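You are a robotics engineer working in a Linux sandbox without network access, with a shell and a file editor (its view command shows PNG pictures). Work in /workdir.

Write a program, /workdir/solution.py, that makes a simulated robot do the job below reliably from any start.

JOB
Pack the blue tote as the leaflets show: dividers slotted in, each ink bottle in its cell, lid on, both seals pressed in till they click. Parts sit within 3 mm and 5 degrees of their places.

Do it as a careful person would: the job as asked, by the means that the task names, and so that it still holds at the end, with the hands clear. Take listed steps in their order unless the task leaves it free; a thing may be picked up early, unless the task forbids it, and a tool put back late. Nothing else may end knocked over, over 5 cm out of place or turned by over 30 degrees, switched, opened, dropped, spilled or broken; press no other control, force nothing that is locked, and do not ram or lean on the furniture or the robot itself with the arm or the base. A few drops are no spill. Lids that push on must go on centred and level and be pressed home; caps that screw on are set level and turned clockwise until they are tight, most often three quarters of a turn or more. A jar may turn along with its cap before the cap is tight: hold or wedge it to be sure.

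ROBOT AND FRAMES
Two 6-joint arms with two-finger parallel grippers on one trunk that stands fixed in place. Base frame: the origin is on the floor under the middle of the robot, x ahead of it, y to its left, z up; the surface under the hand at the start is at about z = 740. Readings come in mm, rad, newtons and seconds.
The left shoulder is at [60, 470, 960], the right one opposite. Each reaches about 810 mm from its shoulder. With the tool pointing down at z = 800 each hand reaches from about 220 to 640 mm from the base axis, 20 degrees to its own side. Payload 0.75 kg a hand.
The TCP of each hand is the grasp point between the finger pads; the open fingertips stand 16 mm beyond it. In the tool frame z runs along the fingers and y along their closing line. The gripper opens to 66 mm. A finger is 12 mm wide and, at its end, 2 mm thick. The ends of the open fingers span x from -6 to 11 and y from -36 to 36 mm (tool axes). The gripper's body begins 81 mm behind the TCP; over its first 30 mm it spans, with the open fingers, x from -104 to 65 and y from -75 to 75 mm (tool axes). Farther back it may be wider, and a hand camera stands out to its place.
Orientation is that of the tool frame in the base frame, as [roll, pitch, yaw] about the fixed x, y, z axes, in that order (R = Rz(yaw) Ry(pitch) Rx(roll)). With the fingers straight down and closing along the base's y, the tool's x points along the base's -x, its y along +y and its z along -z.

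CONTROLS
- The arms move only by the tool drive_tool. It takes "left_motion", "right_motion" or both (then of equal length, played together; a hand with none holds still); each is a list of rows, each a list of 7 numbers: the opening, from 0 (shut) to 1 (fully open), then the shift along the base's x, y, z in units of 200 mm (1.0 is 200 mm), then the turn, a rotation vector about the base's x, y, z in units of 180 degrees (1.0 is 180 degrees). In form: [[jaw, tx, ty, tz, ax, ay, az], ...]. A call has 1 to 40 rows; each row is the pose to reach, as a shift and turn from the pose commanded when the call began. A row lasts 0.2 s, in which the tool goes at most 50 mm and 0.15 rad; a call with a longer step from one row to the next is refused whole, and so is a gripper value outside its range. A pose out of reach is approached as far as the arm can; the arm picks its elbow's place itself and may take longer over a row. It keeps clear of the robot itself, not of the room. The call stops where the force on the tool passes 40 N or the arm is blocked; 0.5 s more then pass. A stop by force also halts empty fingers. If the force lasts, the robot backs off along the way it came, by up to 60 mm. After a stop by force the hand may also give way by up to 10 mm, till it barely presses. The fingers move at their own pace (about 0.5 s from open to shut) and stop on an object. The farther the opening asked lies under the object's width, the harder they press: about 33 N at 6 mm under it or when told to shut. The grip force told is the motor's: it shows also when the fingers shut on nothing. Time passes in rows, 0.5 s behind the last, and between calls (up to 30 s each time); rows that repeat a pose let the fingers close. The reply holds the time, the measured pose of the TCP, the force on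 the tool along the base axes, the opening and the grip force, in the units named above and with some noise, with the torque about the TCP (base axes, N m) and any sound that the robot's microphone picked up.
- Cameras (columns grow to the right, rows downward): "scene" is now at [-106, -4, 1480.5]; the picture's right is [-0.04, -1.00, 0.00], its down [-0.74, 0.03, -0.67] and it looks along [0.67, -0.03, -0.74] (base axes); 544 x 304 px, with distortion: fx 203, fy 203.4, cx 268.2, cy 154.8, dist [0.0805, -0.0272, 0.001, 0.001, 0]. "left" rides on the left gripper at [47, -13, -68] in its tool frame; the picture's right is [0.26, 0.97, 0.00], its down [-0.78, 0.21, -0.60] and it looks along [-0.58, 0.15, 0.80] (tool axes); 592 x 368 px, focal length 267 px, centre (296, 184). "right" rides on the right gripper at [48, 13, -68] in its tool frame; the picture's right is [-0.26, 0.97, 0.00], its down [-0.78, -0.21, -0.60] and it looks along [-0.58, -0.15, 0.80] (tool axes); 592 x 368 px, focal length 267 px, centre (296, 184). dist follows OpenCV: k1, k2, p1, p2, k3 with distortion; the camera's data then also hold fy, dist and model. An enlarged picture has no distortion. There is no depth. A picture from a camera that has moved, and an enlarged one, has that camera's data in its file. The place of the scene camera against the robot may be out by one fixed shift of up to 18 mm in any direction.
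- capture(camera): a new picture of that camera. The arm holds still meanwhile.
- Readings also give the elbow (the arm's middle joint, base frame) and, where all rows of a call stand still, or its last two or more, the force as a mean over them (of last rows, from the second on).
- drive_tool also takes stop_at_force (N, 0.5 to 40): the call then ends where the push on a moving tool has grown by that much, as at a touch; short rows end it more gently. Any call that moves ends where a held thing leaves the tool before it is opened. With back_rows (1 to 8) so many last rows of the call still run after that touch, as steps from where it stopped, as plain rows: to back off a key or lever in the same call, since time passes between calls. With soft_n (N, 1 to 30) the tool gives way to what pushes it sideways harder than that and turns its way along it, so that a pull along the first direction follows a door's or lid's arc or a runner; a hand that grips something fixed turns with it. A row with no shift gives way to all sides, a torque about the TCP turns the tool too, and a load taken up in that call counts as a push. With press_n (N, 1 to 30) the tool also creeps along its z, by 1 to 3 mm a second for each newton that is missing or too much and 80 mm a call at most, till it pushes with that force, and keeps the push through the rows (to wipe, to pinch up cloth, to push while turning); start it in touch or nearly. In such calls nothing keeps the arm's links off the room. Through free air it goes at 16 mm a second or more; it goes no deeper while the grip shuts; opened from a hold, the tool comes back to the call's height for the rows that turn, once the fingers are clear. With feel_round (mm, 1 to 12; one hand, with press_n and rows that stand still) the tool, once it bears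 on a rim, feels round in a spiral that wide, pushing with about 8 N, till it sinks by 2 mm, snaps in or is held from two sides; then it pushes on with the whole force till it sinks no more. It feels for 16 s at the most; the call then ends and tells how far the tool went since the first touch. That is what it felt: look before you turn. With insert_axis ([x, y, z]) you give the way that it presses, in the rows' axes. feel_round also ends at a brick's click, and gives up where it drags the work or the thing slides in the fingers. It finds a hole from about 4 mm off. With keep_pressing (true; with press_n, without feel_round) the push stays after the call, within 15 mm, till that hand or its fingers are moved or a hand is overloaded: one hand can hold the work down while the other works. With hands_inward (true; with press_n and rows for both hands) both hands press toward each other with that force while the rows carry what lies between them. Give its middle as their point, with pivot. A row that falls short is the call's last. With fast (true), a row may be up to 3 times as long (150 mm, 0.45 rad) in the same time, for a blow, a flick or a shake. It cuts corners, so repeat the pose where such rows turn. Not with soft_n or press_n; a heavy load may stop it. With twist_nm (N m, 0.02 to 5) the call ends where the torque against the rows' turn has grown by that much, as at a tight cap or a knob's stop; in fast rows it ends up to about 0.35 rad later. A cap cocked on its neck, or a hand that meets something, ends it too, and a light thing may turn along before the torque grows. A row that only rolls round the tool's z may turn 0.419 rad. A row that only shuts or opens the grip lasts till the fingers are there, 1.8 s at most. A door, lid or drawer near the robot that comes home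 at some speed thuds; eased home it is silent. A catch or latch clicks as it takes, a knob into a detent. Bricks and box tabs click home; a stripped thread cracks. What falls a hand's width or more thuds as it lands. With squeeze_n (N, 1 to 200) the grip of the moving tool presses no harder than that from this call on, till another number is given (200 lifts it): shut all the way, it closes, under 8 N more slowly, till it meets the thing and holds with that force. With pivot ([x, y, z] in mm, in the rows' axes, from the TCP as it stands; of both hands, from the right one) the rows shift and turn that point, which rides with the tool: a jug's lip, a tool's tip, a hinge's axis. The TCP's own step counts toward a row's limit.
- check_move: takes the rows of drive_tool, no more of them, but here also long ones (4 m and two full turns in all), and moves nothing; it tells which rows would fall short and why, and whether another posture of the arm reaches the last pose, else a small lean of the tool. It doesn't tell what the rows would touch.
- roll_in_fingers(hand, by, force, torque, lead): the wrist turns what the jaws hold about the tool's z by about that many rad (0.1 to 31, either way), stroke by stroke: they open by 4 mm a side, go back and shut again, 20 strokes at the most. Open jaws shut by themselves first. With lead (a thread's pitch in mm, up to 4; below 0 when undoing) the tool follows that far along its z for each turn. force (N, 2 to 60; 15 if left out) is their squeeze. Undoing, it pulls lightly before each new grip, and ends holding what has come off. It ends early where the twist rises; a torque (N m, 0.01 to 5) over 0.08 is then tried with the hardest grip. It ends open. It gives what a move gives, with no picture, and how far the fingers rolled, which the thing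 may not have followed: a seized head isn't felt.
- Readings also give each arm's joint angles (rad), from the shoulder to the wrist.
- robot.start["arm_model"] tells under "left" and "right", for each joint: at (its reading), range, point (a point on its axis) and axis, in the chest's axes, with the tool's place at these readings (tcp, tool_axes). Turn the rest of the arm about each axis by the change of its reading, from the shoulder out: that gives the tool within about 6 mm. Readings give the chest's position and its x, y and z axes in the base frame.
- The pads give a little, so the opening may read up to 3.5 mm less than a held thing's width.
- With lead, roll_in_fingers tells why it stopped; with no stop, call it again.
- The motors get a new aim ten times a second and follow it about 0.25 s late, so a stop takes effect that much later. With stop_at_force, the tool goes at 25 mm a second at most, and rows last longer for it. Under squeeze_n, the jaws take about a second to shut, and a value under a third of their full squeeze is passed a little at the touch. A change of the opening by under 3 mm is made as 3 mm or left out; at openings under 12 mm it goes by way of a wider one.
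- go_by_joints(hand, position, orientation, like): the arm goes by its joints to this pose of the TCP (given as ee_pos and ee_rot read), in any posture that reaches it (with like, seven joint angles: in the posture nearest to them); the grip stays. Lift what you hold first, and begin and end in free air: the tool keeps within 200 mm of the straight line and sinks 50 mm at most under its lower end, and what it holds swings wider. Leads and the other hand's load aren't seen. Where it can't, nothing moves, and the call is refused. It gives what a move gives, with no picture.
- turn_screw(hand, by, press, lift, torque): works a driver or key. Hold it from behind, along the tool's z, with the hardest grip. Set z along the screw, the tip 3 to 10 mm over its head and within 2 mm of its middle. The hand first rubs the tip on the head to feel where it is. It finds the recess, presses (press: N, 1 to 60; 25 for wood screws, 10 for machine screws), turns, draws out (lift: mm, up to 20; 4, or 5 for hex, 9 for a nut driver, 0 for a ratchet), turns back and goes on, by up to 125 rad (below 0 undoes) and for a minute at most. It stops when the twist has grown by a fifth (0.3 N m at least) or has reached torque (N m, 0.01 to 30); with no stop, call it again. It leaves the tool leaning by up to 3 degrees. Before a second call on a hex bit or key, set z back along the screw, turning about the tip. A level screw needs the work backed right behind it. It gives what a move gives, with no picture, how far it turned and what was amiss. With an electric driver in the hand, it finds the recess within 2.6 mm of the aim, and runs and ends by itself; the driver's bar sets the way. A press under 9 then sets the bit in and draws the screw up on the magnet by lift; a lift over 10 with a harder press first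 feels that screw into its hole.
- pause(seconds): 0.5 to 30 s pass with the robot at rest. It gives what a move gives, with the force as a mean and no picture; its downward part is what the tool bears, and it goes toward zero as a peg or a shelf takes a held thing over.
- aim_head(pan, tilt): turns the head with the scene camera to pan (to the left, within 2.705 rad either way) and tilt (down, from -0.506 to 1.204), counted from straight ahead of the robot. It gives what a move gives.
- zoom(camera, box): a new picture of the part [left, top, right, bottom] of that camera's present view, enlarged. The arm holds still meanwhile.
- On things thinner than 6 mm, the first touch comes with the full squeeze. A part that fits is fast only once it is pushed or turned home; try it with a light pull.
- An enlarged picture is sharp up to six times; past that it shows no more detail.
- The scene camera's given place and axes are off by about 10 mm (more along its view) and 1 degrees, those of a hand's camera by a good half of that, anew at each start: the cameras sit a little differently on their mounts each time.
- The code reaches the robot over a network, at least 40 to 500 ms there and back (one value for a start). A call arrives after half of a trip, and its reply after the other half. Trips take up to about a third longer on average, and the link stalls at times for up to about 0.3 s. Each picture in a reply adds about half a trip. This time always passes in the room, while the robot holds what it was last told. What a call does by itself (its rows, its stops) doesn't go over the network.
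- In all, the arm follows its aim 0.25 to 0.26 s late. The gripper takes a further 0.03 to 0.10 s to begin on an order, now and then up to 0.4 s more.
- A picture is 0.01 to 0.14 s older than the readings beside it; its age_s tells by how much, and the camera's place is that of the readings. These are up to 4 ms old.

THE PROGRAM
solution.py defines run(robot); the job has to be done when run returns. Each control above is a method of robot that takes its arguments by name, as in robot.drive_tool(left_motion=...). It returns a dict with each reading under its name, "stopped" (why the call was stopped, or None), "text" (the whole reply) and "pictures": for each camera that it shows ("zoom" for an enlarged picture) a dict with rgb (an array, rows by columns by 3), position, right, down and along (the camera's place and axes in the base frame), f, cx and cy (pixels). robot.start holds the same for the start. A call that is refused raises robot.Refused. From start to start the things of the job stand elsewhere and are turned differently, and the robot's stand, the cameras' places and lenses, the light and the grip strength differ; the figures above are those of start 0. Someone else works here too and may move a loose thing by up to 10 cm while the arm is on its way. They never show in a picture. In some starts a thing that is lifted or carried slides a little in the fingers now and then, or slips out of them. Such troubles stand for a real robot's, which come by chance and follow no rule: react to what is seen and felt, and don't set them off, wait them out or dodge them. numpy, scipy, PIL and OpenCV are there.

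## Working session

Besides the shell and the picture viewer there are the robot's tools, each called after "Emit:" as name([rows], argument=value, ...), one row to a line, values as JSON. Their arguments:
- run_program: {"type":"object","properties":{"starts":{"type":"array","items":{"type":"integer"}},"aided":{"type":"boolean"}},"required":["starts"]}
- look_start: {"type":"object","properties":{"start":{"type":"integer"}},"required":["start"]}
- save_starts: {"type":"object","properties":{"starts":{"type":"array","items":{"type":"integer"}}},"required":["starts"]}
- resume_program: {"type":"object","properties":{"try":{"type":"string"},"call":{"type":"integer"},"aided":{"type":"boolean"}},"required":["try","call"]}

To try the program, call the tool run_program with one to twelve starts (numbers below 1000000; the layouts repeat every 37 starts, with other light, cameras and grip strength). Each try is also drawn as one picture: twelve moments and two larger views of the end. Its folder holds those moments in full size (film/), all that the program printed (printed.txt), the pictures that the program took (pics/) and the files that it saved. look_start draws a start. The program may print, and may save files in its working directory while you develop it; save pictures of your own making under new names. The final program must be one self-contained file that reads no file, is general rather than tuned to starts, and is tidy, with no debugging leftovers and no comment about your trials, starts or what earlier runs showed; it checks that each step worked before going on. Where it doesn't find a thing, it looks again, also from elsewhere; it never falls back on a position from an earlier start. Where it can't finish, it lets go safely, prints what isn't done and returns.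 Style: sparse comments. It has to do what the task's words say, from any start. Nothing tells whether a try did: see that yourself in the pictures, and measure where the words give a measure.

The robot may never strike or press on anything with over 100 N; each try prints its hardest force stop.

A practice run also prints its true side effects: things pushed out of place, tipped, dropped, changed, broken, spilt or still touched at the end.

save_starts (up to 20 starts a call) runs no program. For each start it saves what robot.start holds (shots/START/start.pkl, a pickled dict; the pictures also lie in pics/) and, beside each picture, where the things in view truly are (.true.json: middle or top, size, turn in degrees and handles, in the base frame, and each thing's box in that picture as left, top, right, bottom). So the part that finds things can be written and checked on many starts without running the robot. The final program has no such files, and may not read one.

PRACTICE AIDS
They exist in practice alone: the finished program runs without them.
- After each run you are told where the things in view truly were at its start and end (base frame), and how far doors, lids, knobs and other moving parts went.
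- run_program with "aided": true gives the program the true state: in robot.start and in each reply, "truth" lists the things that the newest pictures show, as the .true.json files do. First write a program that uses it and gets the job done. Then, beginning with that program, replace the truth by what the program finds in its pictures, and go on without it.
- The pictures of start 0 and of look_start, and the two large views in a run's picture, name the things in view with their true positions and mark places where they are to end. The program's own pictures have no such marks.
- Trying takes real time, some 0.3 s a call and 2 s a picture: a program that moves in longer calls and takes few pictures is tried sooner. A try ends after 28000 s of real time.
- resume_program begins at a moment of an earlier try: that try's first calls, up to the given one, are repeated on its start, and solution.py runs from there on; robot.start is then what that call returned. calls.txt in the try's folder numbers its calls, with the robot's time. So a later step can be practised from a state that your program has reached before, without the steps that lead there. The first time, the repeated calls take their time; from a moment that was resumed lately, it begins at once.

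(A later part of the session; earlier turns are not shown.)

```bash
cd /workdir && sed -n 1,520p solution.py
```

```text
"""Packs the blue tote: dividers, ink bottles, lid and seals.

Poses are 4x4 matrices in the base frame (mm). Every part is located by fitting its known
shape to the edges in a picture; the same fits calibrate the arms and the cameras.
"""
import contextlib
import copy
import functools
import itertools
import re

import cv2
import numpy as np
from numpy.linalg import inv
from scipy.spatial import ConvexHull
from scipy.spatial.transform import Rotation

TABLE = 740.0
HANDS = ("left", "right")
SIDE, OTHER = {"left": -1, "right": 1}, {"left": "right", "right": "left"}
X, Y, Z = np.eye(3)
DEG = np.pi / 180


class Trouble(Exception):
    """A step did not work."""


def must(done, otherwise):
    if not done:
        raise Trouble(otherwise)


# ---------------------------------------------------------------- geometry

def rx(a):
    c, s = np.cos(a), np.sin(a)
    return np.array([[1, 0, 0], [0, c, -s], [0, s, c]])


def ry(a):
    c, s = np.cos(a), np.sin(a)
    return np.array([[c, 0, s], [0, 1, 0], [-s, 0, c]])


def rz(a):
    c, s = np.cos(a), np.sin(a)
    return np.array([[c, -s, 0], [s, c, 0], [0, 0, 1]])


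def turn(v):
    return cv2.Rodrigues(np.array(v, float))[0]


def rotvec(R):
    v = 0.5 * np.array([R[2, 1] - R[1, 2], R[0, 2] - R[2, 0], R[1, 0] - R[0, 1]])
    s, c = np.linalg.norm(v), (np.trace(R) - 1) / 2
    if c < -0.9:
        return Rotation.from_matrix(R).as_rotvec()
    return v * (np.arctan2(s, c) / s if s > 1e-12 else 1)


def pose(p=(0, 0, 0), R=None):
    T = np.eye(4)
    T[:3, 3] = p
    if R is not None:
        T[:3, :3] = R
    return T


def flat(x, y, yaw, z=TABLE):
    return pose((x, y, z), rz(yaw))


def apply(T, P):
    return np.asarray(P, float) @ T[:3, :3].T + T[:3, 3]


def nudge(v):
    return pose(v[:3], turn(v[3:]))


def gap(A, B):
    """The shift and turn, in A's axes, that lead from A to B."""
    D = inv(A) @ B
    return np.r_[D[:3, 3], rotvec(D[:3, :3])]


def shifted(T, d):
    return pose(d) @ T


def yaw_of(T):
    return np.arctan2(T[1, 0], T[0, 0])


def wrap(a, period=2 * np.pi):
    return (a + period / 2) % period - period / 2


def unit(v):
    v = np.asarray(v, float)
    return v / (np.linalg.norm(v, axis=-1, keepdims=True) + 1e-12)


def norm(v):
    return float(np.linalg.norm(v))


# ---------------------------------------------------------------- arm kinematics

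SHOULDER = {"left": np.array([60.0, 470, 960]), "right": np.array([60.0, -470, 960])}
UPPER, FORE, HAND = float(np.hypot(60, 300)), 300.0, 199.8
CRANK = float(np.arctan2(60, 300))
TOOL_AXES = np.array([[0, 0, 1.0], [0, 1, 0], [-1, 0, 0]])
DOWN = np.diag([-1.0, 1, -1])
LOW = np.array([-2.0, -1.2, 0.2, -2.2, 0.2, -2.85])
HIGH = np.array([2.0, 1.19, 2.7, 2.2, 2.08, 2.85])


def links(hand, q):
    """Elbow, wrist and tool pose at the joint angles q."""
    side = SIDE[hand]
    base = rz(side * q[0])
    elbow = SHOULDER[hand] + base @ ry(q[1]) @ [60.0, 0, 300]
    fore = base @ ry(q[1] + q[2] - np.pi / 2)
    wrist = elbow + FORE * fore[:, 0]
    R = fore @ rx(side * q[3]) @ ry(q[4]) @ rx(side * q[5])
    return elbow, wrist, pose(wrist + HAND * R[:, 0], R @ TOOL_AXES)


def forward(hand, q):
    return links(hand, q)[2]


def inverses(hand, T):
    """Joint angles for a stack of tool poses, and how far the wrist lies from the shoulder."""
    side = SIDE[hand]
    d = T[:, :3, 3] - HAND * T[:, :3, 2] - SHOULDER[hand].astype(T.dtype)
    span = np.sqrt(np.einsum("ij,ij->i", d, d))
    r = np.clip(span, 50, UPPER + FORE - 0.1)
    azimuth, rise = np.arctan2(d[:, 1], d[:, 0]), np.arctan2(d[:, 2], np.hypot(d[:, 0], d[:, 1]))
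    q1 = np.pi / 2 - CRANK - rise - np.arccos((UPPER ** 2 + r ** 2 - FORE ** 2) / (2 * UPPER * r))
    pitch = np.arccos((FORE ** 2 + r ** 2 - UPPER ** 2) / (2 * FORE * r)) - rise
    ca, sa, cp, sp = np.cos(azimuth), np.sin(azimuth), np.cos(pitch), np.sin(pitch)
    fore = np.stack([ca * cp, sa * cp, -sp, -sa, ca, 0 * ca, ca * sp, sa * sp, cp], 1).reshape(-1, 3, 3)
    M = fore @ T[:, :3, :3]
    return np.c_[side * azimuth, q1, np.pi / 2 - q1 + pitch, side * np.arctan2(M[:, 1, 2], -M[:, 2, 2]),
                 np.arccos(np.clip(M[:, 0, 2], -1, 1)), side * np.arctan2(M[:, 0, 1], -M[:, 0, 0])], span


def inverse(hand, T):
    q, span = inverses(hand, T[None])
    return q[0] if span[0] < UPPER + FORE - 1 else None


def strain(hand, T):
    """How badly each pose suits the arm: 0 is at ease, infinite is out of reach."""
    d = T[:, :3, 3] - HAND * T[:, :3, 2] - SHOULDER[hand]
    near, cost = np.einsum("ij,ij->i", d, d) < 597 ** 2, np.full(len(T), np.inf, np.float32)
    q, span = inverses(hand, T[near].astype(np.float32))
    limits = np.maximum(0, [(span - 540) / 40, (q[:, 1] - 1.12) / 0.045, (0.4 - q[:, 4]) / 0.15])
    ease = (limits ** 2).sum(0) + 0.15 * q[:, 3] ** 2 + 0.03 * q[:, 5] ** 2
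    cost[near] = np.where(((q > LOW) & (q < HIGH)).all(1), ease, np.inf)
    return cost


def within_reach(hand, T, span=585):
    d = T[:3, 3] - HAND * T[:3, 2] - SHOULDER[hand]
    return shifted(T, -unit(d) * max(0, norm(d) - span))


def leaning(bearing, tilt, roll=0.0):
    """The tool points down, tilted towards the bearing; unrolled, its camera is underneath."""
    return rz(bearing) @ ry(-tilt) @ DOWN @ rz(roll)


def bearing_of(hand, p):
    return np.arctan2(p[1] - SHOULDER[hand][1], p[0] - SHOULDER[hand][0])


def jacobian(hand, q):
    """How the tool shifts and turns, in its own axes, with each joint."""
    T = forward(hand, q)
    return np.array([gap(T, forward(hand, q + 1e-5 * e)) / 1e-5 for e in np.eye(6)]).T


def loads(hand, q, extra=0.0):
    """Gravity's torque on each joint, in units of that on a level, stretched shoulder."""
    elbow, wrist, T = links(hand, q)
    side, shoulder = SIDE[hand], SHOULDER[hand]
    base = rz(side * q[0])
    fore = base @ ry(q[1] + q[2] - np.pi / 2)
    grip = T[:3, 3] - 110 * T[:3, 2] - 10 * T[:3, 0]
    masses = [(0.7, 0.3 * shoulder + 0.7 * elbow, 1), (0.75, (elbow + wrist) / 2, 2),
              (0.8, grip, 5), (extra, T[:3, 3], 5)]
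    joints = [(shoulder, side * Z), (shoulder, base[:, 1]), (elbow, base[:, 1]), (wrist, side * fore[:, 0]),
              (wrist, (fore @ rx(side * q[3]))[:, 1]), (wrist, side * T[:3, 2])]
    return np.array([sum(m * (a[1] * (p[0] - o[0]) - a[0] * (p[1] - o[1])) for m, p, last in masses if j <= last)
                     for j, (o, a) in enumerate(joints)]) / 1000


# ---------------------------------------------------------------- one arm

SAG = np.array([0, 30, 24, 110, 90, 0]) * 1e-3
PLAY = np.array([4.4, 10.8, 7.5, 2.8, 3.4, 4.5]) * 1e-3
CLOSE = np.array([0.8, 1.0, 1.5, 2.5, 2.5, 4]) * 1e-3
WANDER = np.array([0.6] * 3 + [0.002] * 3)
READING = np.array([0.1] * 3 + [0.0006] * 3)
LIMITS = np.array([[-3.0, -1.7, 0.06, -3.0, 0.1, -3.04], [3.0, 1.21, 3.0, 3.0, 2.17, 3.04]])
OPEN = 66.0


def told(reply, hand):
    return pose(reply[hand + "_ee_pos"], Rotation.from_euler("xyz", reply[hand + "_ee_rot"]).as_matrix())


def euler(T):
    return [float(a) for a in Rotation.from_matrix(T[:3, :3]).as_euler("xyz")]


def line(A, B, step=6.0):
    d, w = B[:3, 3] - A[:3, 3], rotvec(B[:3, :3] @ A[:3, :3].T)
    n = int(max(norm(d) / step, norm(w) * 400 / step)) + 1
    return [pose(A[:3, 3] + d * t, turn(w * t) @ A[:3, :3]) for t in np.arange(1, n + 1) / n]


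class Arm:
    """Each joint sags under its load and lags by its play; both are learnt and commanded ahead."""

    def __init__(self, robot, hand):
        self.robot, self.hand = robot, hand
        self.offset = np.zeros(6)
        self.jaw, self.load, self.snapped = OPEN, 0.0, False
        self.give = np.c_[SAG, PLAY, np.zeros(6)]
        self.doubt = np.array([np.diag([0.2 * s, 0.25 * p, 0.002]) ** 2 for s, p in zip(SAG, PLAY)])
        self.read(robot.start)
        self.aim, self.adrift = self.q - self.sag(self.q), True

    def read(self, reply):
        q = np.delete(np.array(reply[self.hand + "_joint angles"], float), 2)
        J = jacobian(self.hand, q) / READING[:, None]
        self.q = q + np.linalg.solve(J.T @ J + np.eye(6) / 0.001 ** 2, J.T @ (gap(forward(self.hand, q), told(reply, self.hand)) / READING))
        self.width = float(reply[self.hand + "_gripper_width"])
        self.force = np.array(reply[self.hand + "_ft_force"], float)
        self.text = reply["text"]
        for sound in re.findall("snap|click|pop", str(reply.get("heard"))):
            self.snapped = sound != "pop"

    def tool(self):
        return forward(self.hand, self.q + self.offset)

    def joints(self, T):
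        q = inverse(self.hand, T)
        must(q is not None, "a pose is out of reach")
        return np.clip(q - self.offset, LIMITS[0], LIMITS[1])

    def sag(self, q):
        return self.give[:, 0] * loads(self.hand, q, self.load) + self.give[:, 2]

    def home(self, q):
        """Goes to q by the joints, which also makes the commanded pose known again."""
        aim = q - self.sag(q)
        T = forward(self.hand, aim)
        self.read(self.robot.go_by_joints(hand=self.hand, position=[float(v) for v in T[:3, 3]], orientation=euler(T),
                                          like=[float(a) for a in np.insert(aim, 2, 0)]))
        self.aim, self.adrift = aim, False

    def send(self, aims, **options):
        """Plays joint commands as rows; tells whether they all ran."""
        rows, last, before = [], self.aim, forward(self.hand, self.aim)
        for aim in aims:
            T = forward(self.hand, aim)
            d = gap(before, T)
            n = int(max(norm(d[:3]) / 44, norm(d[3:]) / 0.13)) + 1
            rows += [last + (aim - last) * (i + 1) / n for i in range(n)]
            last, before = aim, T
        for i in range(0, len(rows), 40):
            origin, motion = forward(self.hand, self.aim), []
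            for aim in rows[i:i + 40]:
                T = forward(self.hand, aim)
                step = np.r_[(T[:3, 3] - origin[:3, 3]) / 200, rotvec(T[:3, :3] @ origin[:3, :3].T) / np.pi]
                motion.append([self.jaw / OPEN] + [float(v) for v in step])
            reply = self.robot.drive_tool(**{self.hand + "_motion": motion}, **options)
            self.read(reply)
            if reply["stopped"] or "out of reach" in self.text:
                self.aim, self.adrift = self.q - ("measured one" not in str(reply["stopped"])) * self.sag(self.q), True
                return False
            self.aim = aim
        return True

    def follow(self, path, learn=True, hold=2):
        """Leads the joints through path, one point a row, and ends with the play relaxed."""
        start, mark, way, aims = self.q, self.q.copy(), np.zeros(6), []
        for i, q in enumerate(path):
            ahead = path[min(i + 1, len(path) - 1)]
            moving = np.abs(ahead - mark) > CLOSE
            way = np.where(moving, np.sign(ahead - mark), way)
            mark = np.where(moving, ahead, mark)
            if i == 0:
                aims.append(start - self.sag(start) + 0.8 * way * self.give[:, 1])
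            aims.append(q - self.sag(q) + way * self.give[:, 1])
        end, peak = path[-1], aims[-1]
        if not self.send(aims + [peak] * hold + [end - self.sag(end)]):
            return False
        if learn and not self.adrift:
            noise = 1e-6 + ((np.linalg.pinv(jacobian(self.hand, end)) * WANDER) ** 2).sum(1)
            for j in np.flatnonzero(np.abs(end - start) > 0.015):
                row = np.array([loads(self.hand, end, self.load)[j], -way[j], 1])
                P = self.doubt[j] + np.diag([0, 0.03 * PLAY[j], 2e-4]) ** 2
                gain = P @ row / (row @ P @ row + noise[j])
                self.give[j] += gain * np.clip(self.q[j] - peak[j] - row @ self.give[j], -0.008, 0.008)
                self.doubt[j] = P - np.outer(gain, row @ P)
        return True

    def swing(self, *goals, pace=30.0):
        """Through joint positions, in free air."""
        path, q = [], self.q
        for goal in goals:
            poses = [forward(self.hand, q + (goal - q) * t) for t in np.linspace(0, 1, 5)]
            steps = [gap(a, b) for a, b in zip(poses, poses[1:])]
            n = int(sum(max(norm(d[:3]), 300 * norm(d[3:])) for d in steps) / pace * 1.3) + 2
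            t = np.arange(1, n + 1) / n
            path += [q + (goal - q) * s for s in 0.5 * t + 0.25 * (1 - np.cos(np.pi * t))]
            q = goal
        return self.follow(path)

    def slide(self, T, step=6.0, learn=True):
        """Straight to the tool pose T."""
        return self.follow([self.joints(P) for P in line(self.tool(), T, step)], learn)

    def settle(self, T, within=0.7, tries=6, point=(0, 0, 0), learn=True):
        """Corrects till the given point of the tool is where T has it; height counts half."""
        goal, extra = self.joints(T), np.zeros(6)
        for i in range(tries + 1):
            miss = apply(self.tool(), point) - apply(T, point)
            if i == tries or norm(miss * [1, 1, 0.5]) < within * (1 + 0.1 * i) and norm(gap(T, self.tool())[3:]) < 0.015:
                return miss
            self.follow([goal + extra], learn, hold=1)
            extra += 0.25 * (goal - self.q)

    def grip(self, opening, rows=4, **options):
        self.jaw = float(np.clip(opening, 0, OPEN))
        self.send([self.aim] * rows, **options)
        return self.width


# ---------------------------------------------------------------- shapes

class Solid:
    """A convex body."""

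    def __init__(self, corners):
        self.corners = np.array(corners, float)
        self.hull = ConvexHull(self.corners)
        self.planes = np.unique(self.hull.equations.round(5), axis=0)
        self.middle = (self.corners.min(0) + self.corners.max(0)) / 2
        self.radius = np.linalg.norm(self.corners - self.middle, axis=1).max()

    def distance(self, P):
        return (P @ self.planes[:, :3].T + self.planes[:, 3]).max(-1)

    def hides(self, eye, P, grow):
        a, b = (Q @ self.planes[:, :3].T + self.planes[:, 3] - grow for Q in (eye, P))
        t = a / np.where(a == b, 1e-9, a - b)
        enter, leave = np.where(a > 0, t, 0).max(1), np.where(b > 0, t, 1).min(1)
        return (enter < leave) & ~((a > 0) & (b > 0)).any(1)

    def skin(self, step):
        """Points on the surface, about step apart."""
        P = []
        for tri in self.corners[self.hull.simplices]:
            n = int(np.ptp(tri, axis=0).max() / step * 2) + 1
            P.append(np.array([(i, j, n - i - j) for i in range(n + 1) for j in range(n + 1 - i)]) @ tri / n)
        P = np.vstack([self.corners] + P)
        return P[np.unique(np.round(P / step), axis=0, return_index=True)[1]]


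def block(xs, ys, zs):
    return Solid(list(itertools.product(xs, ys, zs)))


def lattice(xs, ys, zs, step):
    return np.array(list(itertools.product(*(np.arange(low, high + 1, step) for low, high in (xs, ys, zs)))))


def lathe(profile):
    return Solid([(r * np.cos(a), r * np.sin(a), z) for r, z in profile for a in np.arange(16) * np.pi / 8])


def stroke(a, b, outward, step=5.0):
    """Edge samples: point, direction, and the way that leads off the face."""
    a, b = np.array(a, float), np.array(b, float)
    n = max(1, round(norm(b - a) / step))
    return np.array([np.r_[a + (b - a) * (i + 0.5) / n, unit(b - a), outward] for i in range(n)])


def rims(corners, across, step=4.0):
    """Both rims of a plate, each sample with the normals of its two faces; the corners run round across."""
    corners, rows = np.array(corners, float), []
    for a, b in zip(corners, np.roll(corners, -1, 0)):
        side = unit(np.cross(b - a, across))
        for d in (across, -across):
            samples = stroke(a + d, b + d, unit(side + unit(d)), step)
            rows.append(np.c_[samples, np.tile(np.r_[side, unit(d)], (len(samples), 1))])
    return np.vstack(rows)


def slab(hx, hy, low, high, step=5.0):
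    return rims([(x, y, (low + high) / 2) for x, y in ((-hx, -hy), (hx, -hy), (hx, hy), (-hx, hy))], Z * (high - low) / 2, step)


def frame(hx, hy, z, way=1, step=5.0):
    return np.vstack([stroke((-hx, s * hy, z), (hx, s * hy, z), s * way * Y, step) for s in (1, -1)]
                     + [stroke((s * hx, -hy, z), (s * hx, hy, z), s * way * X, step) for s in (1, -1)])


def ring(r, z, x=0.0, way=1, n=24):
    a = np.arange(n) * 2 * np.pi / n
    c, s, o = np.cos(a), np.sin(a), np.zeros(n)
    return np.c_[x + r * c, r * s, o + z, -s, c, o, way * c, way * s, o]


def outline(profile, eye, step):
    """The silhouette of a convex turned body as seen from eye."""
    r, z = np.array([(0, profile[0][1])] + profile + [(0, profile[-1][1])], float).T
    normal = unit(np.c_[np.diff(z), -np.diff(r)])
    cos = (r[1:] - normal[:, 1] * (eye[2] - z[1:]) / np.maximum(normal[:, 0], 1e-9)) / np.hypot(eye[0], eye[1])
    limit, rows = np.arccos(np.clip(cos, -1, 1)), []
    for i in range(1, len(profile) + 1):
        for s in (1, -1):
            n = int(abs(limit[i] - limit[i - 1]) * r[i] / step)
            out = unit(normal[i] + normal[i - 1])
            rows += [(s * (limit[i - 1] + (limit[i] - limit[i - 1]) * (k + 0.5) / n), r[i], z[i], 0, 1, 0, *out) for k in range(n)]
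            dr, dz = r[i + 1] - r[i], z[i + 1] - z[i]
            n = max(1, round(np.hypot(dr, dz) / step)) if 0 < limit[i] < np.pi and dz else 0
            rows += [(s * limit[i], r[i] + dr * (k + 0.5) / n, z[i] + dz * (k + 0.5) / n, dr, 0, dz, *normal[i]) for k in range(n)]
    a, r, z, dr, da, dz, nr, nz = np.reshape(rows, (-1, 8)).T
    c, s = np.cos(a + np.arctan2(eye[1], eye[0])), np.sin(a + np.arctan2(eye[1], eye[0]))
    return np.c_[r * c, r * s, z, unit(np.c_[dr * c - da * s, dr * s + da * c, dz]), nr * c, nr * s, nz]


class Shape:
    def __init__(self, name, colour, solids, edges=(), plates=(), profiles=(), step=3.0, label=()):
        self.name, self.colour, self.solids, self.profiles, self.step = name, colour, solids, profiles, step
        self.tints, self.label = [colour] * bool(colour) + ["grey"] * bool(label), np.vstack([np.zeros((0, 9)), *label])
        self.lines, self.plates = np.vstack([np.zeros((0, 9)), *edges]), np.vstack([np.zeros((0, 15)), *plates])
        self.corners = np.vstack([s.corners for s in solids])
        self.middle = (self.corners.min(0) + self.corners.max(0)) / 2
        self.radius = np.linalg.norm(self.corners - self.middle, axis=1).max()
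        self.turns = np.array([pose(R=rz(a)) for a in np.linspace(0, 2 * np.pi, 24 if profiles else 2, False)])

    def skin(self):
        return np.vstack([s.skin(min(10, self.radius / 5)) for s in self.solids])

    def core(self):
        """Points a little inside the surface."""
        P = np.vstack([s.middle + 0.7 * (s.skin(self.radius / 5) - s.middle) for s in self.solids])
        return P[::len(P) // 120 + 1]

    def edges(self, eye):
        P, ray = self.plates, eye - self.plates[:, :3]
        contour = (P[:, 9:12] * ray).sum(1) * (P[:, 12:] * ray).sum(1) < 0
        facing = (unit(eye - self.label[:, :3]) * unit(self.label[:, :3] * [1, 1, 0])).sum(1) > 0.2
        return np.vstack([self.lines, P[contour, :9], self.label[facing]] + [outline(p, eye, self.step) for p in self.profiles])

    def hides(self, eye, P, grow):
        hit = np.zeros(len(P), bool)
        rays = unit(P - eye)
        for s in self.solids:
            near = ~hit & (np.linalg.norm(np.cross(rays, s.middle - eye), axis=1) < s.radius + 2 * abs(grow))
            if near.any():
                hit[near] = s.hides(eye, P[near], grow)
        return hit


RIM, FLOOR, HOLE, PITCH = 86.0, 4.0, 147.0, 64.0
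SIGNS = list(itertools.product((1, -1), repeat=2))

TOTE = Shape("tote", "blue",
             [block((-132, 132), (-68, 68), (0, FLOOR))]
             + [block((-134, 134), (64 * s, 70 * s), (0, RIM)) for s in (1, -1)]
             + [block((128 * s, 134 * s), (-70, 70), (0, RIM)) for s in (1, -1)]
             + [block((134 * s, 162 * s), (-40, 40), (RIM - 8, RIM)) for s in (1, -1)],
             [frame(128, 64, RIM, -1)]
             + [stroke((-134, 70 * s, RIM), (134, 70 * s, RIM), s * Y) for s in (1, -1)]
             + [stroke((162 * s, -40, RIM), (162 * s, 40, RIM), s * X) for s in (1, -1)]
             + [stroke((136 * s, 40 * t, RIM), (162 * s, 40 * t, RIM), t * Y) for s, t in SIGNS]
             + [stroke((134 * s, 42 * t, RIM), (134 * s, 70 * t, RIM), s * X) for s, t in SIGNS])

BODY = [(25, 0), (26, 1.2), (26, 44), (24.6, 47), (20, 50), (13, 53.5)]
CAP = [(15, 53.3), (15, 72.6)]
LABEL = [np.c_[ring(26.35, z, n=48)[:, :6], [way * Z] * 48] for z, way in ((11.3, -1), (31.9, 1))]
BOTTLE = {c: Shape(c + " bottle", c, [lathe(BODY), lathe(CAP)], profiles=[BODY, CAP], label=LABEL)
          for c in ("green", "yellow", "black", "red")}
BOTTLES = tuple(BOTTLE.values())
HEAD, STEM = [(9, 16), (9, 30.4), (7.6, 32)], [(1.5, 0), (3, 3), (3, 16)]
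SEAL = Shape("seal", "orange", [lathe(HEAD), lathe(STEM)], profiles=[HEAD, STEM], step=1.2)
LID = Shape("lid", "grey", [block((-162, 162), (-70, 70), (6, 10)), block((-45, 45), (-7.3, 7.3), (10, 34)),
                            block((-127, 127), (-63, 63), (0, 6))],
            [frame(44.5, 6.3, 33), ring(4.2, 10, HOLE, -1, 12), ring(4.2, 10, -HOLE, -1, 12)], [slab(162, 70, 6, 10)])
RACK = Shape("rack", "card", [block((-150, 150), (-50, 50), (0, 8))]
             + [block((x - 6, x + 6), (-48, 48), (8, 20)) for x in (-113, -39, 39, 113)],
             [frame(150, 50, 8)], [row for row in slab(150, 50, 0, 8) if row[2] < 1])
HOLDER = Shape("holder", "card", [block((-48, 48), (-17, 17), (0, 22))], plates=[slab(48, 17, 0, 22, 3)])


def divider(name, half, bottom, top):
    corners = [(-half, 8), (3 - half, 0), *bottom, (half - 3, 0), (half, 8), (half, 52), *top, (-half, 52)]
    solid = Solid([(x, y, z) for x, z in corners for y in (-2, 2)])
    return Shape(name, "card", [solid], plates=[rims([(x, 0, z) for x, z in corners], -2 * Y, 3)])


LONG = divider("long divider", 125, [], [(x + d, z) for x in (PITCH, 0, -PITCH)
                                         for d, z in ((4, 52), (2.4, 49), (2.4, 26), (-2.4, 26), (-2.4, 49), (-4, 52))])
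SHORT = divider("short divider", 61, [(-4.5, 0), (-2.4, 3), (-2.4, 27), (2.4, 27), (2.4, 3), (4.5, 0)], [])
DIVIDERS = (LONG, SHORT)
TRUNK = Shape("trunk", None, [block((-300, 177), (-640, 640), (700, 838))])
```

Emit:
run_program(starts=[555,556,557,558,559,560,561,562,563,564,565,566])

```text
start 555: the program ran to its end; ended at 1658 s after 1114 calls; force stops 0; side effects: none; picture: runs/044_start555/film.png
truly, at the start (base frame, mm): blue tote middle [548.0, -141.0, 783.0], turned -97.0 degrees; long divider middle [391.0, -121.0, 774.0], turned -92.0 degrees; short divider middle [358.0, -42.0, 774.0], turned -92.0 degrees; short divider middle [352.0, -198.0, 774.0], turned -92.0 degrees; short divider middle [322.0, -40.0, 774.0], turned -92.0 degrees; red ink bottle middle [389.0, 167.0, 776.0], turned 71.0 degrees; black ink bottle middle [535.0, 186.0, 776.0], turned 91.0 degrees; yellow ink bottle middle [679.0, 159.0, 776.0], turned 86.0 degrees; green ink bottle middle [584.0, 110.0, 776.0], turned 177.0 degrees; green ink bottle middle [380.0, 298.0, 776.0], turned -160.0 degrees; yellow ink bottle middle [299.0, 243.0, 776.0], turned -89.0 degrees; black ink bottle middle [533.0, 292.0, 776.0], turned -73.0 degrees; red ink bottle middle [504.0, 108.0, 776.0], turned -13.0 degrees; grey tote lid middle [512.0, -552.0, 757.0], turned -149.0 degrees; orange seal middle [637.0, -353.0, 749.0], turned 12.0 degrees; orange seal middle [430.0, -330.0, 749.0], turned -75.0 degrees
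truly, at the end (base frame, mm): blue tote middle [513.0, 75.0, 783.0], turned -99.0 degrees; grey tote lid middle [513.0, 75.0, 837.0], turned -100.0 degrees; orange seal middle [490.0, -70.0, 830.0], turned -106.0 degrees; orange seal middle [537.0, 220.0, 830.0], turned 80.0 degrees; seal holder middle [365.0, -355.0, 751.0], turned -90.0 degrees; divider rack middle [355.0, -120.0, 751.0], turned -93.0 degrees
trying again: the black bottle is not where it was
the tote is packed and sealed

start 556: the program ran to its end; ended at 1634 s after 1070 calls; force stops 0; side effects: none; picture: runs/044_start556/film.png
truly, at the start (base frame, mm): blue tote middle [540.0, -50.0, 783.0], turned -90.0 degrees; long divider middle [420.0, 31.0, 774.0], turned -93.0 degrees; short divider middle [388.0, 111.0, 774.0], turned -93.0 degrees; short divider middle [380.0, -45.0, 774.0], turned -93.0 degrees; short divider middle [352.0, 113.0, 774.0], turned -93.0 degrees; red ink bottle middle [519.0, 309.0, 776.0], turned 166.0 degrees; black ink bottle middle [495.0, 202.0, 776.0], turned -90.0 degrees; yellow ink bottle middle [660.0, 37.0, 776.0], turned 164.0 degrees; green ink bottle middle [426.0, 300.0, 776.0], turned -40.0 degrees; green ink bottle middle [332.0, 411.0, 776.0], turned 168.0 degrees; yellow ink bottle middle [338.0, 240.0, 776.0], turned -126.0 degrees; black ink bottle middle [608.0, 293.0, 776.0], turned 151.0 degrees; red ink bottle middle [570.0, 184.0, 776.0], turned -83.0 degrees; grey tote lid middle [467.0, -401.0, 757.0], turned 3.0 degrees; orange seal middle [347.0, -148.0, 749.0], turned -8.0 degrees; orange seal middle [575.0, -263.0, 749.0], turned 80.0 degrees
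truly, at the end (base frame, mm): blue tote middle [526.0, -1.0, 783.0], turned -99.0 degrees; grey tote lid middle [526.0, -2.0, 837.0], turned -99.0 degrees; orange seal middle [548.0, 144.0, 830.0], turned 91.0 degrees; orange seal middle [504.0, -147.0, 830.0], turned -94.0 degrees; seal holder middle [365.0, -255.0, 751.0], turned -90.0 degrees
the tote is packed and sealed

start 557: the program ran to its end; ended at 1421 s after 963 calls; force stops 0; side effects: none; picture: runs/044_start557/film.png
truly, at the start (base frame, mm): blue tote middle [540.0, 50.0, 783.0], turned -90.0 degrees; long divider middle [423.0, 58.0, 774.0], turned -96.0 degrees; short divider middle [395.0, 139.0, 774.0], turned -96.0 degrees; short divider middle [378.0, -16.0, 774.0], turned -96.0 degrees; short divider middle [359.0, 143.0, 774.0], turned -96.0 degrees; red ink bottle middle [605.0, 394.0, 776.0], turned 12.0 degrees; black ink bottle middle [339.0, 277.0, 776.0], turned -81.0 degrees; yellow ink bottle middle [657.0, 276.0, 776.0], turned 145.0 degrees; green ink bottle middle [561.0, 259.0, 776.0], turned -88.0 degrees; green ink bottle middle [661.0, 179.0, 776.0], turned 138.0 degrees; yellow ink bottle middle [422.0, 431.0, 776.0], turned 41.0 degrees; black ink bottle middle [525.0, 503.0, 776.0], turned 18.0 degrees; red ink bottle middle [508.0, 341.0, 776.0], turned -87.0 degrees; grey tote lid middle [499.0, -338.0, 757.0], turned -146.0 degrees; orange seal middle [289.0, 79.0, 749.0], turned 2.0 degrees; orange seal middle [543.0, -157.0, 749.0], turned 151.0 degrees
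truly, at the end (base frame, mm): blue tote middle [522.0, 42.0, 783.0], turned -98.0 degrees; grey tote lid middle [522.0, 41.0, 837.0], turned 82.0 degrees; orange seal middle [543.0, 187.0, 830.0], turned 83.0 degrees; orange seal middle [502.0, -104.0, 830.0], turned -46.0 degrees; seal holder middle [365.0, -155.0, 751.0], turned -90.0 degrees
trying again: the tote is not where it was
the tote is packed and sealed

start 558: the program ran to its end; ended at 1454 s after 938 calls; force stops 0; side effects: none; picture: runs/044_start558/film.png
truly, at the start (base frame, mm): blue tote middle [483.0, 61.0, 783.0], turned -93.0 degrees; long divider middle [354.0, 45.0, 774.0], turned -93.0 degrees; short divider middle [322.0, 124.0, 774.0], turned -93.0 degrees; short divider middle [315.0, -32.0, 774.0], turned -93.0 degrees; short divider middle [286.0, 126.0, 774.0], turned -93.0 degrees; red ink bottle middle [303.0, 257.0, 776.0], turned -96.0 degrees; black ink bottle middle [445.0, 382.0, 776.0], turned -103.0 degrees; yellow ink bottle middle [632.0, 203.0, 776.0], turned 176.0 degrees; green ink bottle middle [318.0, 464.0, 776.0], turned 171.0 degrees; green ink bottle middle [476.0, 493.0, 776.0], turned 122.0 degrees; yellow ink bottle middle [537.0, 272.0, 776.0], turned 96.0 degrees; black ink bottle middle [574.0, 352.0, 776.0], turned -75.0 degrees; red ink bottle middle [565.0, 504.0, 776.0], turned -18.0 degrees; grey tote lid middle [449.0, -331.0, 757.0], turned 2.0 degrees; orange seal middle [513.0, -146.0, 749.0], turned -47.0 degrees; orange seal middle [435.0, -189.0, 749.0], turned 122.0 degrees
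truly, at the end (base frame, mm): blue tote middle [472.0, 80.0, 783.0], turned -97.0 degrees; grey tote lid middle [473.0, 80.0, 837.0], turned -97.0 degrees; orange seal middle [455.0, -66.0, 830.0], turned -77.0 degrees; orange seal middle [490.0, 226.0, 830.0], turned 49.0 degrees; seal holder middle [315.0, -155.0, 751.0], turned -90.0 degrees
the tote is packed and sealed

start 559: the program ran to its end; ended at 2732 s after 1772 calls; force stops 0; side effects: none; picture: runs/044_start559/film.png
truly, at the start (base frame, mm): blue tote middle [579.0, -58.0, 783.0], turned -95.0 degrees; long divider middle [401.0, -31.0, 774.0], turned -90.0 degrees; short divider middle [365.0, 47.0, 774.0], turned -90.0 degrees; short divider middle [366.0, -109.0, 774.0], turned -90.0 degrees; short divider middle [329.0, 46.0, 774.0], turned -90.0 degrees; red ink bottle middle [592.0, 224.0, 776.0], turned -96.0 degrees; black ink bottle middle [338.0, 165.0, 776.0], turned -102.0 degrees; yellow ink bottle middle [678.0, 181.0, 776.0], turned 121.0 degrees; green ink bottle middle [459.0, 381.0, 776.0], turned -154.0 degrees; green ink bottle middle [490.0, 187.0, 776.0], turned -20.0 degrees; yellow ink bottle middle [331.0, 267.0, 776.0], turned -109.0 degrees; black ink bottle middle [562.0, 345.0, 776.0], turned -50.0 degrees; red ink bottle middle [357.0, 396.0, 776.0], turned -8.0 degrees; grey tote lid middle [522.0, -451.0, 757.0], turned 8.0 degrees; orange seal middle [448.0, -201.0, 749.0], turned 30.0 degrees; orange seal middle [530.0, -273.0, 749.0], turned 128.0 degrees
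truly, at the end (base frame, mm): blue tote middle [501.0, -142.0, 783.0], turned -90.0 degrees; short divider middle [502.0, -206.0, 770.0], turned -180.0 degrees; black ink bottle middle [535.0, -175.0, 780.0], turned 34.0 degrees; red ink bottle middle [533.0, -239.0, 780.0], turned -51.0 degrees; grey tote lid middle [500.0, -142.0, 837.0], turned 90.0 degrees; orange seal middle [501.0, -289.0, 830.0], turned -67.0 degrees; orange seal middle [501.0, 5.0, 830.0], turned -136.0 degrees; seal holder middle [365.0, -255.0, 751.0], turned -90.0 degrees
trying again: the tote is not where it was
the tote is packed and sealed

start 560: the program ran to its end; ended at 1883 s after 1044 calls; force stops 0; side effects: none; picture: runs/044_start560/film.png
truly, at the start (base frame, mm): blue tote middle [511.0, -44.0, 783.0], turned -89.0 degrees; long divider middle [386.0, -22.0, 774.0], turned -85.0 degrees; short divider middle [343.0, 52.0, 774.0], turned -85.0 degrees; short divider middle [357.0, -103.0, 774.0], turned -85.0 degrees; short divider middle [308.0, 49.0, 774.0], turned -85.0 degrees; red ink bottle middle [464.0, 226.0, 776.0], turned -149.0 degrees; black ink bottle middle [311.0, 352.0, 776.0], turned 63.0 degrees; yellow ink bottle middle [667.0, 107.0, 776.0], turned 34.0 degrees; green ink bottle middle [348.0, 218.0, 776.0], turned -51.0 degrees; green ink bottle middle [522.0, 418.0, 776.0], turned -2.0 degrees; yellow ink bottle middle [393.0, 321.0, 776.0], turned 180.0 degrees; black ink bottle middle [557.0, 311.0, 776.0], turned 63.0 degrees; red ink bottle middle [611.0, 197.0, 776.0], turned 92.0 degrees; grey tote lid middle [457.0, -412.0, 757.0], turned 9.0 degrees; orange seal middle [499.0, -259.0, 749.0], turned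 -40.0 degrees; orange seal middle [323.0, -286.0, 749.0], turned 5.0 degrees
truly, at the end (base frame, mm): blue tote middle [487.0, 39.0, 783.0], turned -91.0 degrees; grey tote lid middle [487.0, 38.0, 837.0], turned -91.0 degrees; orange seal middle [485.0, -108.0, 830.0], turned -73.0 degrees; orange seal middle [489.0, 186.0, 830.0], turned 15.0 degrees; seal holder middle [365.0, -255.0, 751.0], turned -90.0 degrees
trying again: the seal does not go in
the tote is packed and sealed

start 561: the program ran to its end; ended at 1362 s after 860 calls; force stops 0; side effects: none; picture: runs/044_start561/film.png
truly, at the start (base frame, mm): blue tote middle [528.0, -9.0, 783.0], turned 91.0 degrees; long divider middle [355.0, -8.0, 774.0], turned -92.0 degrees; short divider middle [322.0, 72.0, 774.0], turned -92.0 degrees; short divider middle [315.0, -84.0, 774.0], turned -92.0 degrees; short divider middle [286.0, 73.0, 774.0], turned -92.0 degrees; red ink bottle middle [592.0, 207.0, 776.0], turned -50.0 degrees; black ink bottle middle [422.0, 235.0, 776.0], turned 96.0 degrees; yellow ink bottle middle [510.0, 196.0, 776.0], turned -90.0 degrees; green ink bottle middle [597.0, 303.0, 776.0], turned -153.0 degrees; green ink bottle middle [595.0, 399.0, 776.0], turned 83.0 degrees; yellow ink bottle middle [503.0, 443.0, 776.0], turned -77.0 degrees; black ink bottle middle [340.0, 217.0, 776.0], turned -90.0 degrees; red ink bottle middle [367.0, 316.0, 776.0], turned -66.0 degrees; grey tote lid middle [444.0, -360.0, 757.0], turned 177.0 degrees; orange seal middle [430.0, -249.0, 749.0], turned 25.0 degrees; orange seal middle [517.0, -226.0, 749.0], turned -173.0 degrees
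truly, at the end (base frame, mm): blue tote middle [458.0, 13.0, 783.0], turned 89.0 degrees; grey tote lid middle [457.0, 13.0, 837.0], turned 89.0 degrees; orange seal middle [455.0, -134.0, 830.0], turned -74.0 degrees; orange seal middle [461.0, 160.0, 830.0], turned 27.0 degrees; seal holder middle [315.0, -205.0, 751.0], turned -90.0 degrees
the tote is packed and sealed

start 562: the program ran to its end; ended at 1342 s after 879 calls; force stops 0; side effects: none; picture: runs/044_start562/film.png
truly, at the start (base frame, mm): blue tote middle [523.0, 74.0, 783.0], turned -97.0 degrees; long divider middle [401.0, 50.0, 774.0], turned -90.0 degrees; short divider middle [365.0, 128.0, 774.0], turned -90.0 degrees; short divider middle [365.0, -28.0, 774.0], turned -90.0 degrees; short divider middle [329.0, 128.0, 774.0], turned -90.0 degrees; red ink bottle middle [441.0, 294.0, 776.0], turned 111.0 degrees; black ink bottle middle [674.0, 186.0, 776.0], turned -64.0 degrees; yellow ink bottle middle [541.0, 349.0, 776.0], turned 96.0 degrees; green ink bottle middle [356.0, 423.0, 776.0], turned 38.0 degrees; green ink bottle middle [543.0, 426.0, 776.0], turned 9.0 degrees; yellow ink bottle middle [460.0, 482.0, 776.0], turned 56.0 degrees; black ink bottle middle [631.0, 360.0, 776.0], turned -5.0 degrees; red ink bottle middle [329.0, 299.0, 776.0], turned -152.0 degrees; grey tote lid middle [537.0, -409.0, 757.0], turned -29.0 degrees; orange seal middle [286.0, -36.0, 749.0], turned 65.0 degrees; orange seal middle [523.0, -164.0, 749.0], turned 147.0 degrees
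truly, at the end (base frame, mm): blue tote middle [526.0, 72.0, 783.0], turned -96.0 degrees; grey tote lid middle [526.0, 72.0, 837.0], turned 83.0 degrees; orange seal middle [509.0, -74.0, 830.0], turned 157.0 degrees; orange seal middle [543.0, 218.0, 830.0], turned 54.0 degrees; seal holder middle [365.0, -155.0, 751.0], turned -90.0 degrees
the tote is packed and sealed

start 563: the program ran to its end; ended at 1668 s after 906 calls; force stops 0; side effects: none; picture: runs/044_start563/film.png
truly, at the start (base frame, mm): blue tote middle [535.0, -85.0, 783.0], turned -84.0 degrees; long divider middle [411.0, -61.0, 774.0], turned -90.0 degrees; short divider middle [374.0, 17.0, 774.0], turned -90.0 degrees; short divider middle [375.0, -139.0, 774.0], turned -90.0 degrees; short divider middle [338.0, 17.0, 774.0], turned -90.0 degrees; red ink bottle middle [431.0, 185.0, 776.0], turned 125.0 degrees; black ink bottle middle [533.0, 211.0, 776.0], turned -75.0 degrees; yellow ink bottle middle [646.0, 151.0, 776.0], turned -158.0 degrees; green ink bottle middle [319.0, 144.0, 776.0], turned -141.0 degrees; green ink bottle middle [542.0, 352.0, 776.0], turned 23.0 degrees; yellow ink bottle middle [310.0, 264.0, 776.0], turned -111.0 degrees; black ink bottle middle [412.0, 367.0, 776.0], turned 72.0 degrees; red ink bottle middle [632.0, 345.0, 776.0], turned 55.0 degrees; grey tote lid middle [464.0, -432.0, 757.0], turned -9.0 degrees; orange seal middle [352.0, -298.0, 749.0], turned 150.0 degrees; orange seal middle [451.0, -305.0, 749.0], turned 4.0 degrees
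truly, at the end (base frame, mm): blue tote middle [504.0, -21.0, 783.0], turned -91.0 degrees; long divider middle [504.0, -21.0, 770.0], turned -91.0 degrees; short divider middle [505.0, 43.0, 770.0], turned 179.0 degrees; short divider middle [504.0, -21.0, 770.0], turned -1.0 degrees; short divider middle [503.0, -85.0, 770.0], turned 179.0 degrees; red ink bottle middle [534.0, -118.0, 780.0], turned 35.0 degrees; black ink bottle middle [471.0, 12.0, 780.0], turned -60.0 degrees; green ink bottle middle [538.0, 74.0, 780.0], turned -23.0 degrees; yellow ink bottle middle [537.0, 10.0, 780.0], turned -7.0 degrees; black ink bottle middle [536.0, -53.0, 780.0], turned 162.0 degrees; red ink bottle middle [472.0, 76.0, 780.0], turned 99.0 degrees; grey tote lid middle [504.0, -21.0, 837.0], turned -91.0 degrees; orange seal middle [505.0, 126.0, 830.0], turned -106.0 degrees; orange seal middle [502.0, -168.0, 830.0], turned -64.0 degrees; seal holder middle [365.0, -255.0, 751.0], turned -90.0 degrees
the tote is packed and sealed

start 564: the program ran to its end; ended at 1905 s after 1121 calls; force stops 0; side effects: none; picture: runs/044_start564/film.png
truly, at the start (base frame, mm): blue tote middle [622.0, -193.0, 783.0], turned 91.0 degrees; long divider middle [391.0, -157.0, 774.0], turned -85.0 degrees; short divider middle [348.0, -82.0, 774.0], turned -85.0 degrees; short divider middle [362.0, -238.0, 774.0], turned -85.0 degrees; short divider middle [313.0, -85.0, 774.0], turned -85.0 degrees; red ink bottle middle [492.0, -126.0, 776.0], turned 50.0 degrees; black ink bottle middle [548.0, 259.0, 776.0], turned -81.0 degrees; yellow ink bottle middle [683.0, 165.0, 776.0], turned 70.0 degrees; green ink bottle middle [448.0,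 175.0, 776.0], turned 93.0 degrees; green ink bottle middle [470.0, -34.0, 776.0], turned -31.0 degrees; yellow ink bottle middle [453.0, 65.0, 776.0], turned 176.0 degrees; black ink bottle middle [361.0, 232.0, 776.0], turned -144.0 degrees; red ink bottle middle [349.0, 72.0, 776.0], turned -25.0 degrees; grey tote lid middle [508.0, -505.0, 757.0], turned -171.0 degrees; orange seal middle [296.0, -410.0, 749.0], turned 38.0 degrees; orange seal middle [459.0, -373.0, 749.0], turned 0.0 degrees
truly, at the end (base frame, mm): blue tote middle [480.0, -16.0, 783.0], turned 98.0 degrees; long divider middle [480.0, -16.0, 770.0], turned 98.0 degrees; short divider middle [488.0, -79.0, 770.0], turned 8.0 degrees; yellow ink bottle middle [452.0, -53.0, 780.0], turned -12.0 degrees; black ink bottle middle [516.0, -43.0, 780.0], turned -31.0 degrees; red ink bottle middle [526.0, -107.0, 780.0], turned -107.0 degrees; grey tote lid middle [480.0, -16.0, 837.0], turned 98.0 degrees; orange seal middle [461.0, 129.0, 830.0], turned -158.0 degrees; orange seal middle [500.0, -162.0, 830.0], turned -68.0 degrees; seal holder middle [365.0, -355.0, 751.0], turned -90.0 degrees; divider rack middle [355.0, -160.0, 751.0], turned -85.0 degrees
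trying again: the arm was stopped
trying again: the arm was stopped
the tote is packed and sealed

start 565: the program ran to its end; ended at 1870 s after 1054 calls; force stops 0; side effects: none; picture: runs/044_start565/film.png
truly, at the start (base frame, mm): blue tote middle [522.0, -148.0, 783.0], turned -98.0 degrees; long divider middle [382.0, -140.0, 774.0], turned -92.0 degrees; short divider middle [349.0, -61.0, 774.0], turned -92.0 degrees; short divider middle [344.0, -217.0, 774.0], turned -92.0 degrees; short divider middle [313.0, -60.0, 774.0], turned -92.0 degrees; red ink bottle middle [573.0, 298.0, 776.0], turned -37.0 degrees; black ink bottle middle [339.0, 68.0, 776.0], turned 2.0 degrees; yellow ink bottle middle [594.0, 79.0, 776.0], turned 9.0 degrees; green ink bottle middle [424.0, 223.0, 776.0], turned -75.0 degrees; green ink bottle middle [538.0, 174.0, 776.0], turned -33.0 degrees; yellow ink bottle middle [335.0, 190.0, 776.0], turned -112.0 degrees; black ink bottle middle [645.0, 167.0, 776.0], turned 52.0 degrees; red ink bottle middle [508.0, 79.0, 776.0], turned 150.0 degrees; grey tote lid middle [493.0, -599.0, 757.0], turned 11.0 degrees; orange seal middle [629.0, -392.0, 749.0], turned -82.0 degrees; orange seal middle [673.0, -141.0, 749.0], turned 84.0 degrees
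truly, at the end (base frame, mm): blue tote middle [503.0, 59.0, 783.0], turned -98.0 degrees; grey tote lid middle [503.0, 58.0, 837.0], turned 82.0 degrees; orange seal middle [483.0, -87.0, 830.0], turned -84.0 degrees; orange seal middle [524.0, 204.0, 830.0], turned 89.0 degrees; seal holder middle [365.0, -355.0, 751.0], turned -90.0 degrees; divider rack middle [347.0, -139.0, 751.0], turned -92.0 degrees
trying again: the arm was stopped
the tote is packed and sealed

start 566: the program ran to its end; ended at 1927 s after 1146 calls; force stops 0; side effects: none; picture: runs/044_start566/film.png
truly, at the start (base frame, mm): blue tote middle [648.0, -161.0, 783.0], turned 78.0 degrees; long divider middle [441.0, -117.0, 774.0], turned -86.0 degrees; short divider middle [400.0, -41.0, 774.0], turned -86.0 degrees; short divider middle [410.0, -197.0, 774.0], turned -86.0 degrees; short divider middle [364.0, -43.0, 774.0], turned -86.0 degrees; red ink bottle middle [617.0, 119.0, 776.0], turned -5.0 degrees; black ink bottle middle [456.0, 346.0, 776.0], turned 68.0 degrees; yellow ink bottle middle [719.0, 140.0, 776.0], turned -17.0 degrees; green ink bottle middle [722.0, 338.0, 776.0], turned 123.0 degrees; green ink bottle middle [530.0, 101.0, 776.0], turned 67.0 degrees; yellow ink bottle middle [519.0, 255.0, 776.0], turned -51.0 degrees; black ink bottle middle [646.0, 252.0, 776.0], turned -17.0 degrees; red ink bottle middle [410.0, 244.0, 776.0], turned 64.0 degrees; grey tote lid middle [505.0, -496.0, 757.0], turned -9.0 degrees; orange seal middle [506.0, -250.0, 749.0], turned -63.0 degrees; orange seal middle [386.0, -362.0, 749.0], turned -160.0 degrees
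truly, at the end (base frame, mm): blue tote middle [540.0, 4.0, 783.0], turned 90.0 degrees; grey tote lid middle [539.0, 3.0, 837.0], turned -90.0 degrees; orange seal middle [540.0, -143.0, 830.0], turned -156.0 degrees; orange seal middle [540.0, 151.0, 830.0], turned 40.0 degrees; seal holder middle [415.0, -305.0, 751.0], turned -90.0 degrees; divider rack middle [404.0, -120.0, 751.0], turned -86.0 degrees
trying again: the red bottle is not where it was
the tote is packed and sealed
```

```bash
cd /workdir && ls runs/044_start564 runs/044_start564/pics | head -30; ls runs/044_start564/pics | wc -l; head -5 runs/044_start564/calls.txt; grep -n -i "stop\|block" runs/044_start564/calls.txt | head -20; grep -n -i "stop\|block" runs/044_start565/calls.txt | head
```

```text
runs/044_start564:
calls.txt
film
film.png
pics
printed.txt
solution.py

runs/044_start564/pics:
000_left.json
000_left.png
000_right.json
000_right.png
000_scene.json
000_scene.png
005_scene.json
005_scene.png
006_zoom.json
006_zoom.png
007_zoom.json
007_zoom.png
008_zoom.json
008_zoom.png
011_left.json
011_left.png
014_left.json
014_left.png
016_left.json
016_left.png
019_left.json
756
1 2.0 s go_by_joints
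2 3.9 s go_by_joints
3 5.3 s aim_head
4 5.5 s capture
5 5.9 s zoom
```

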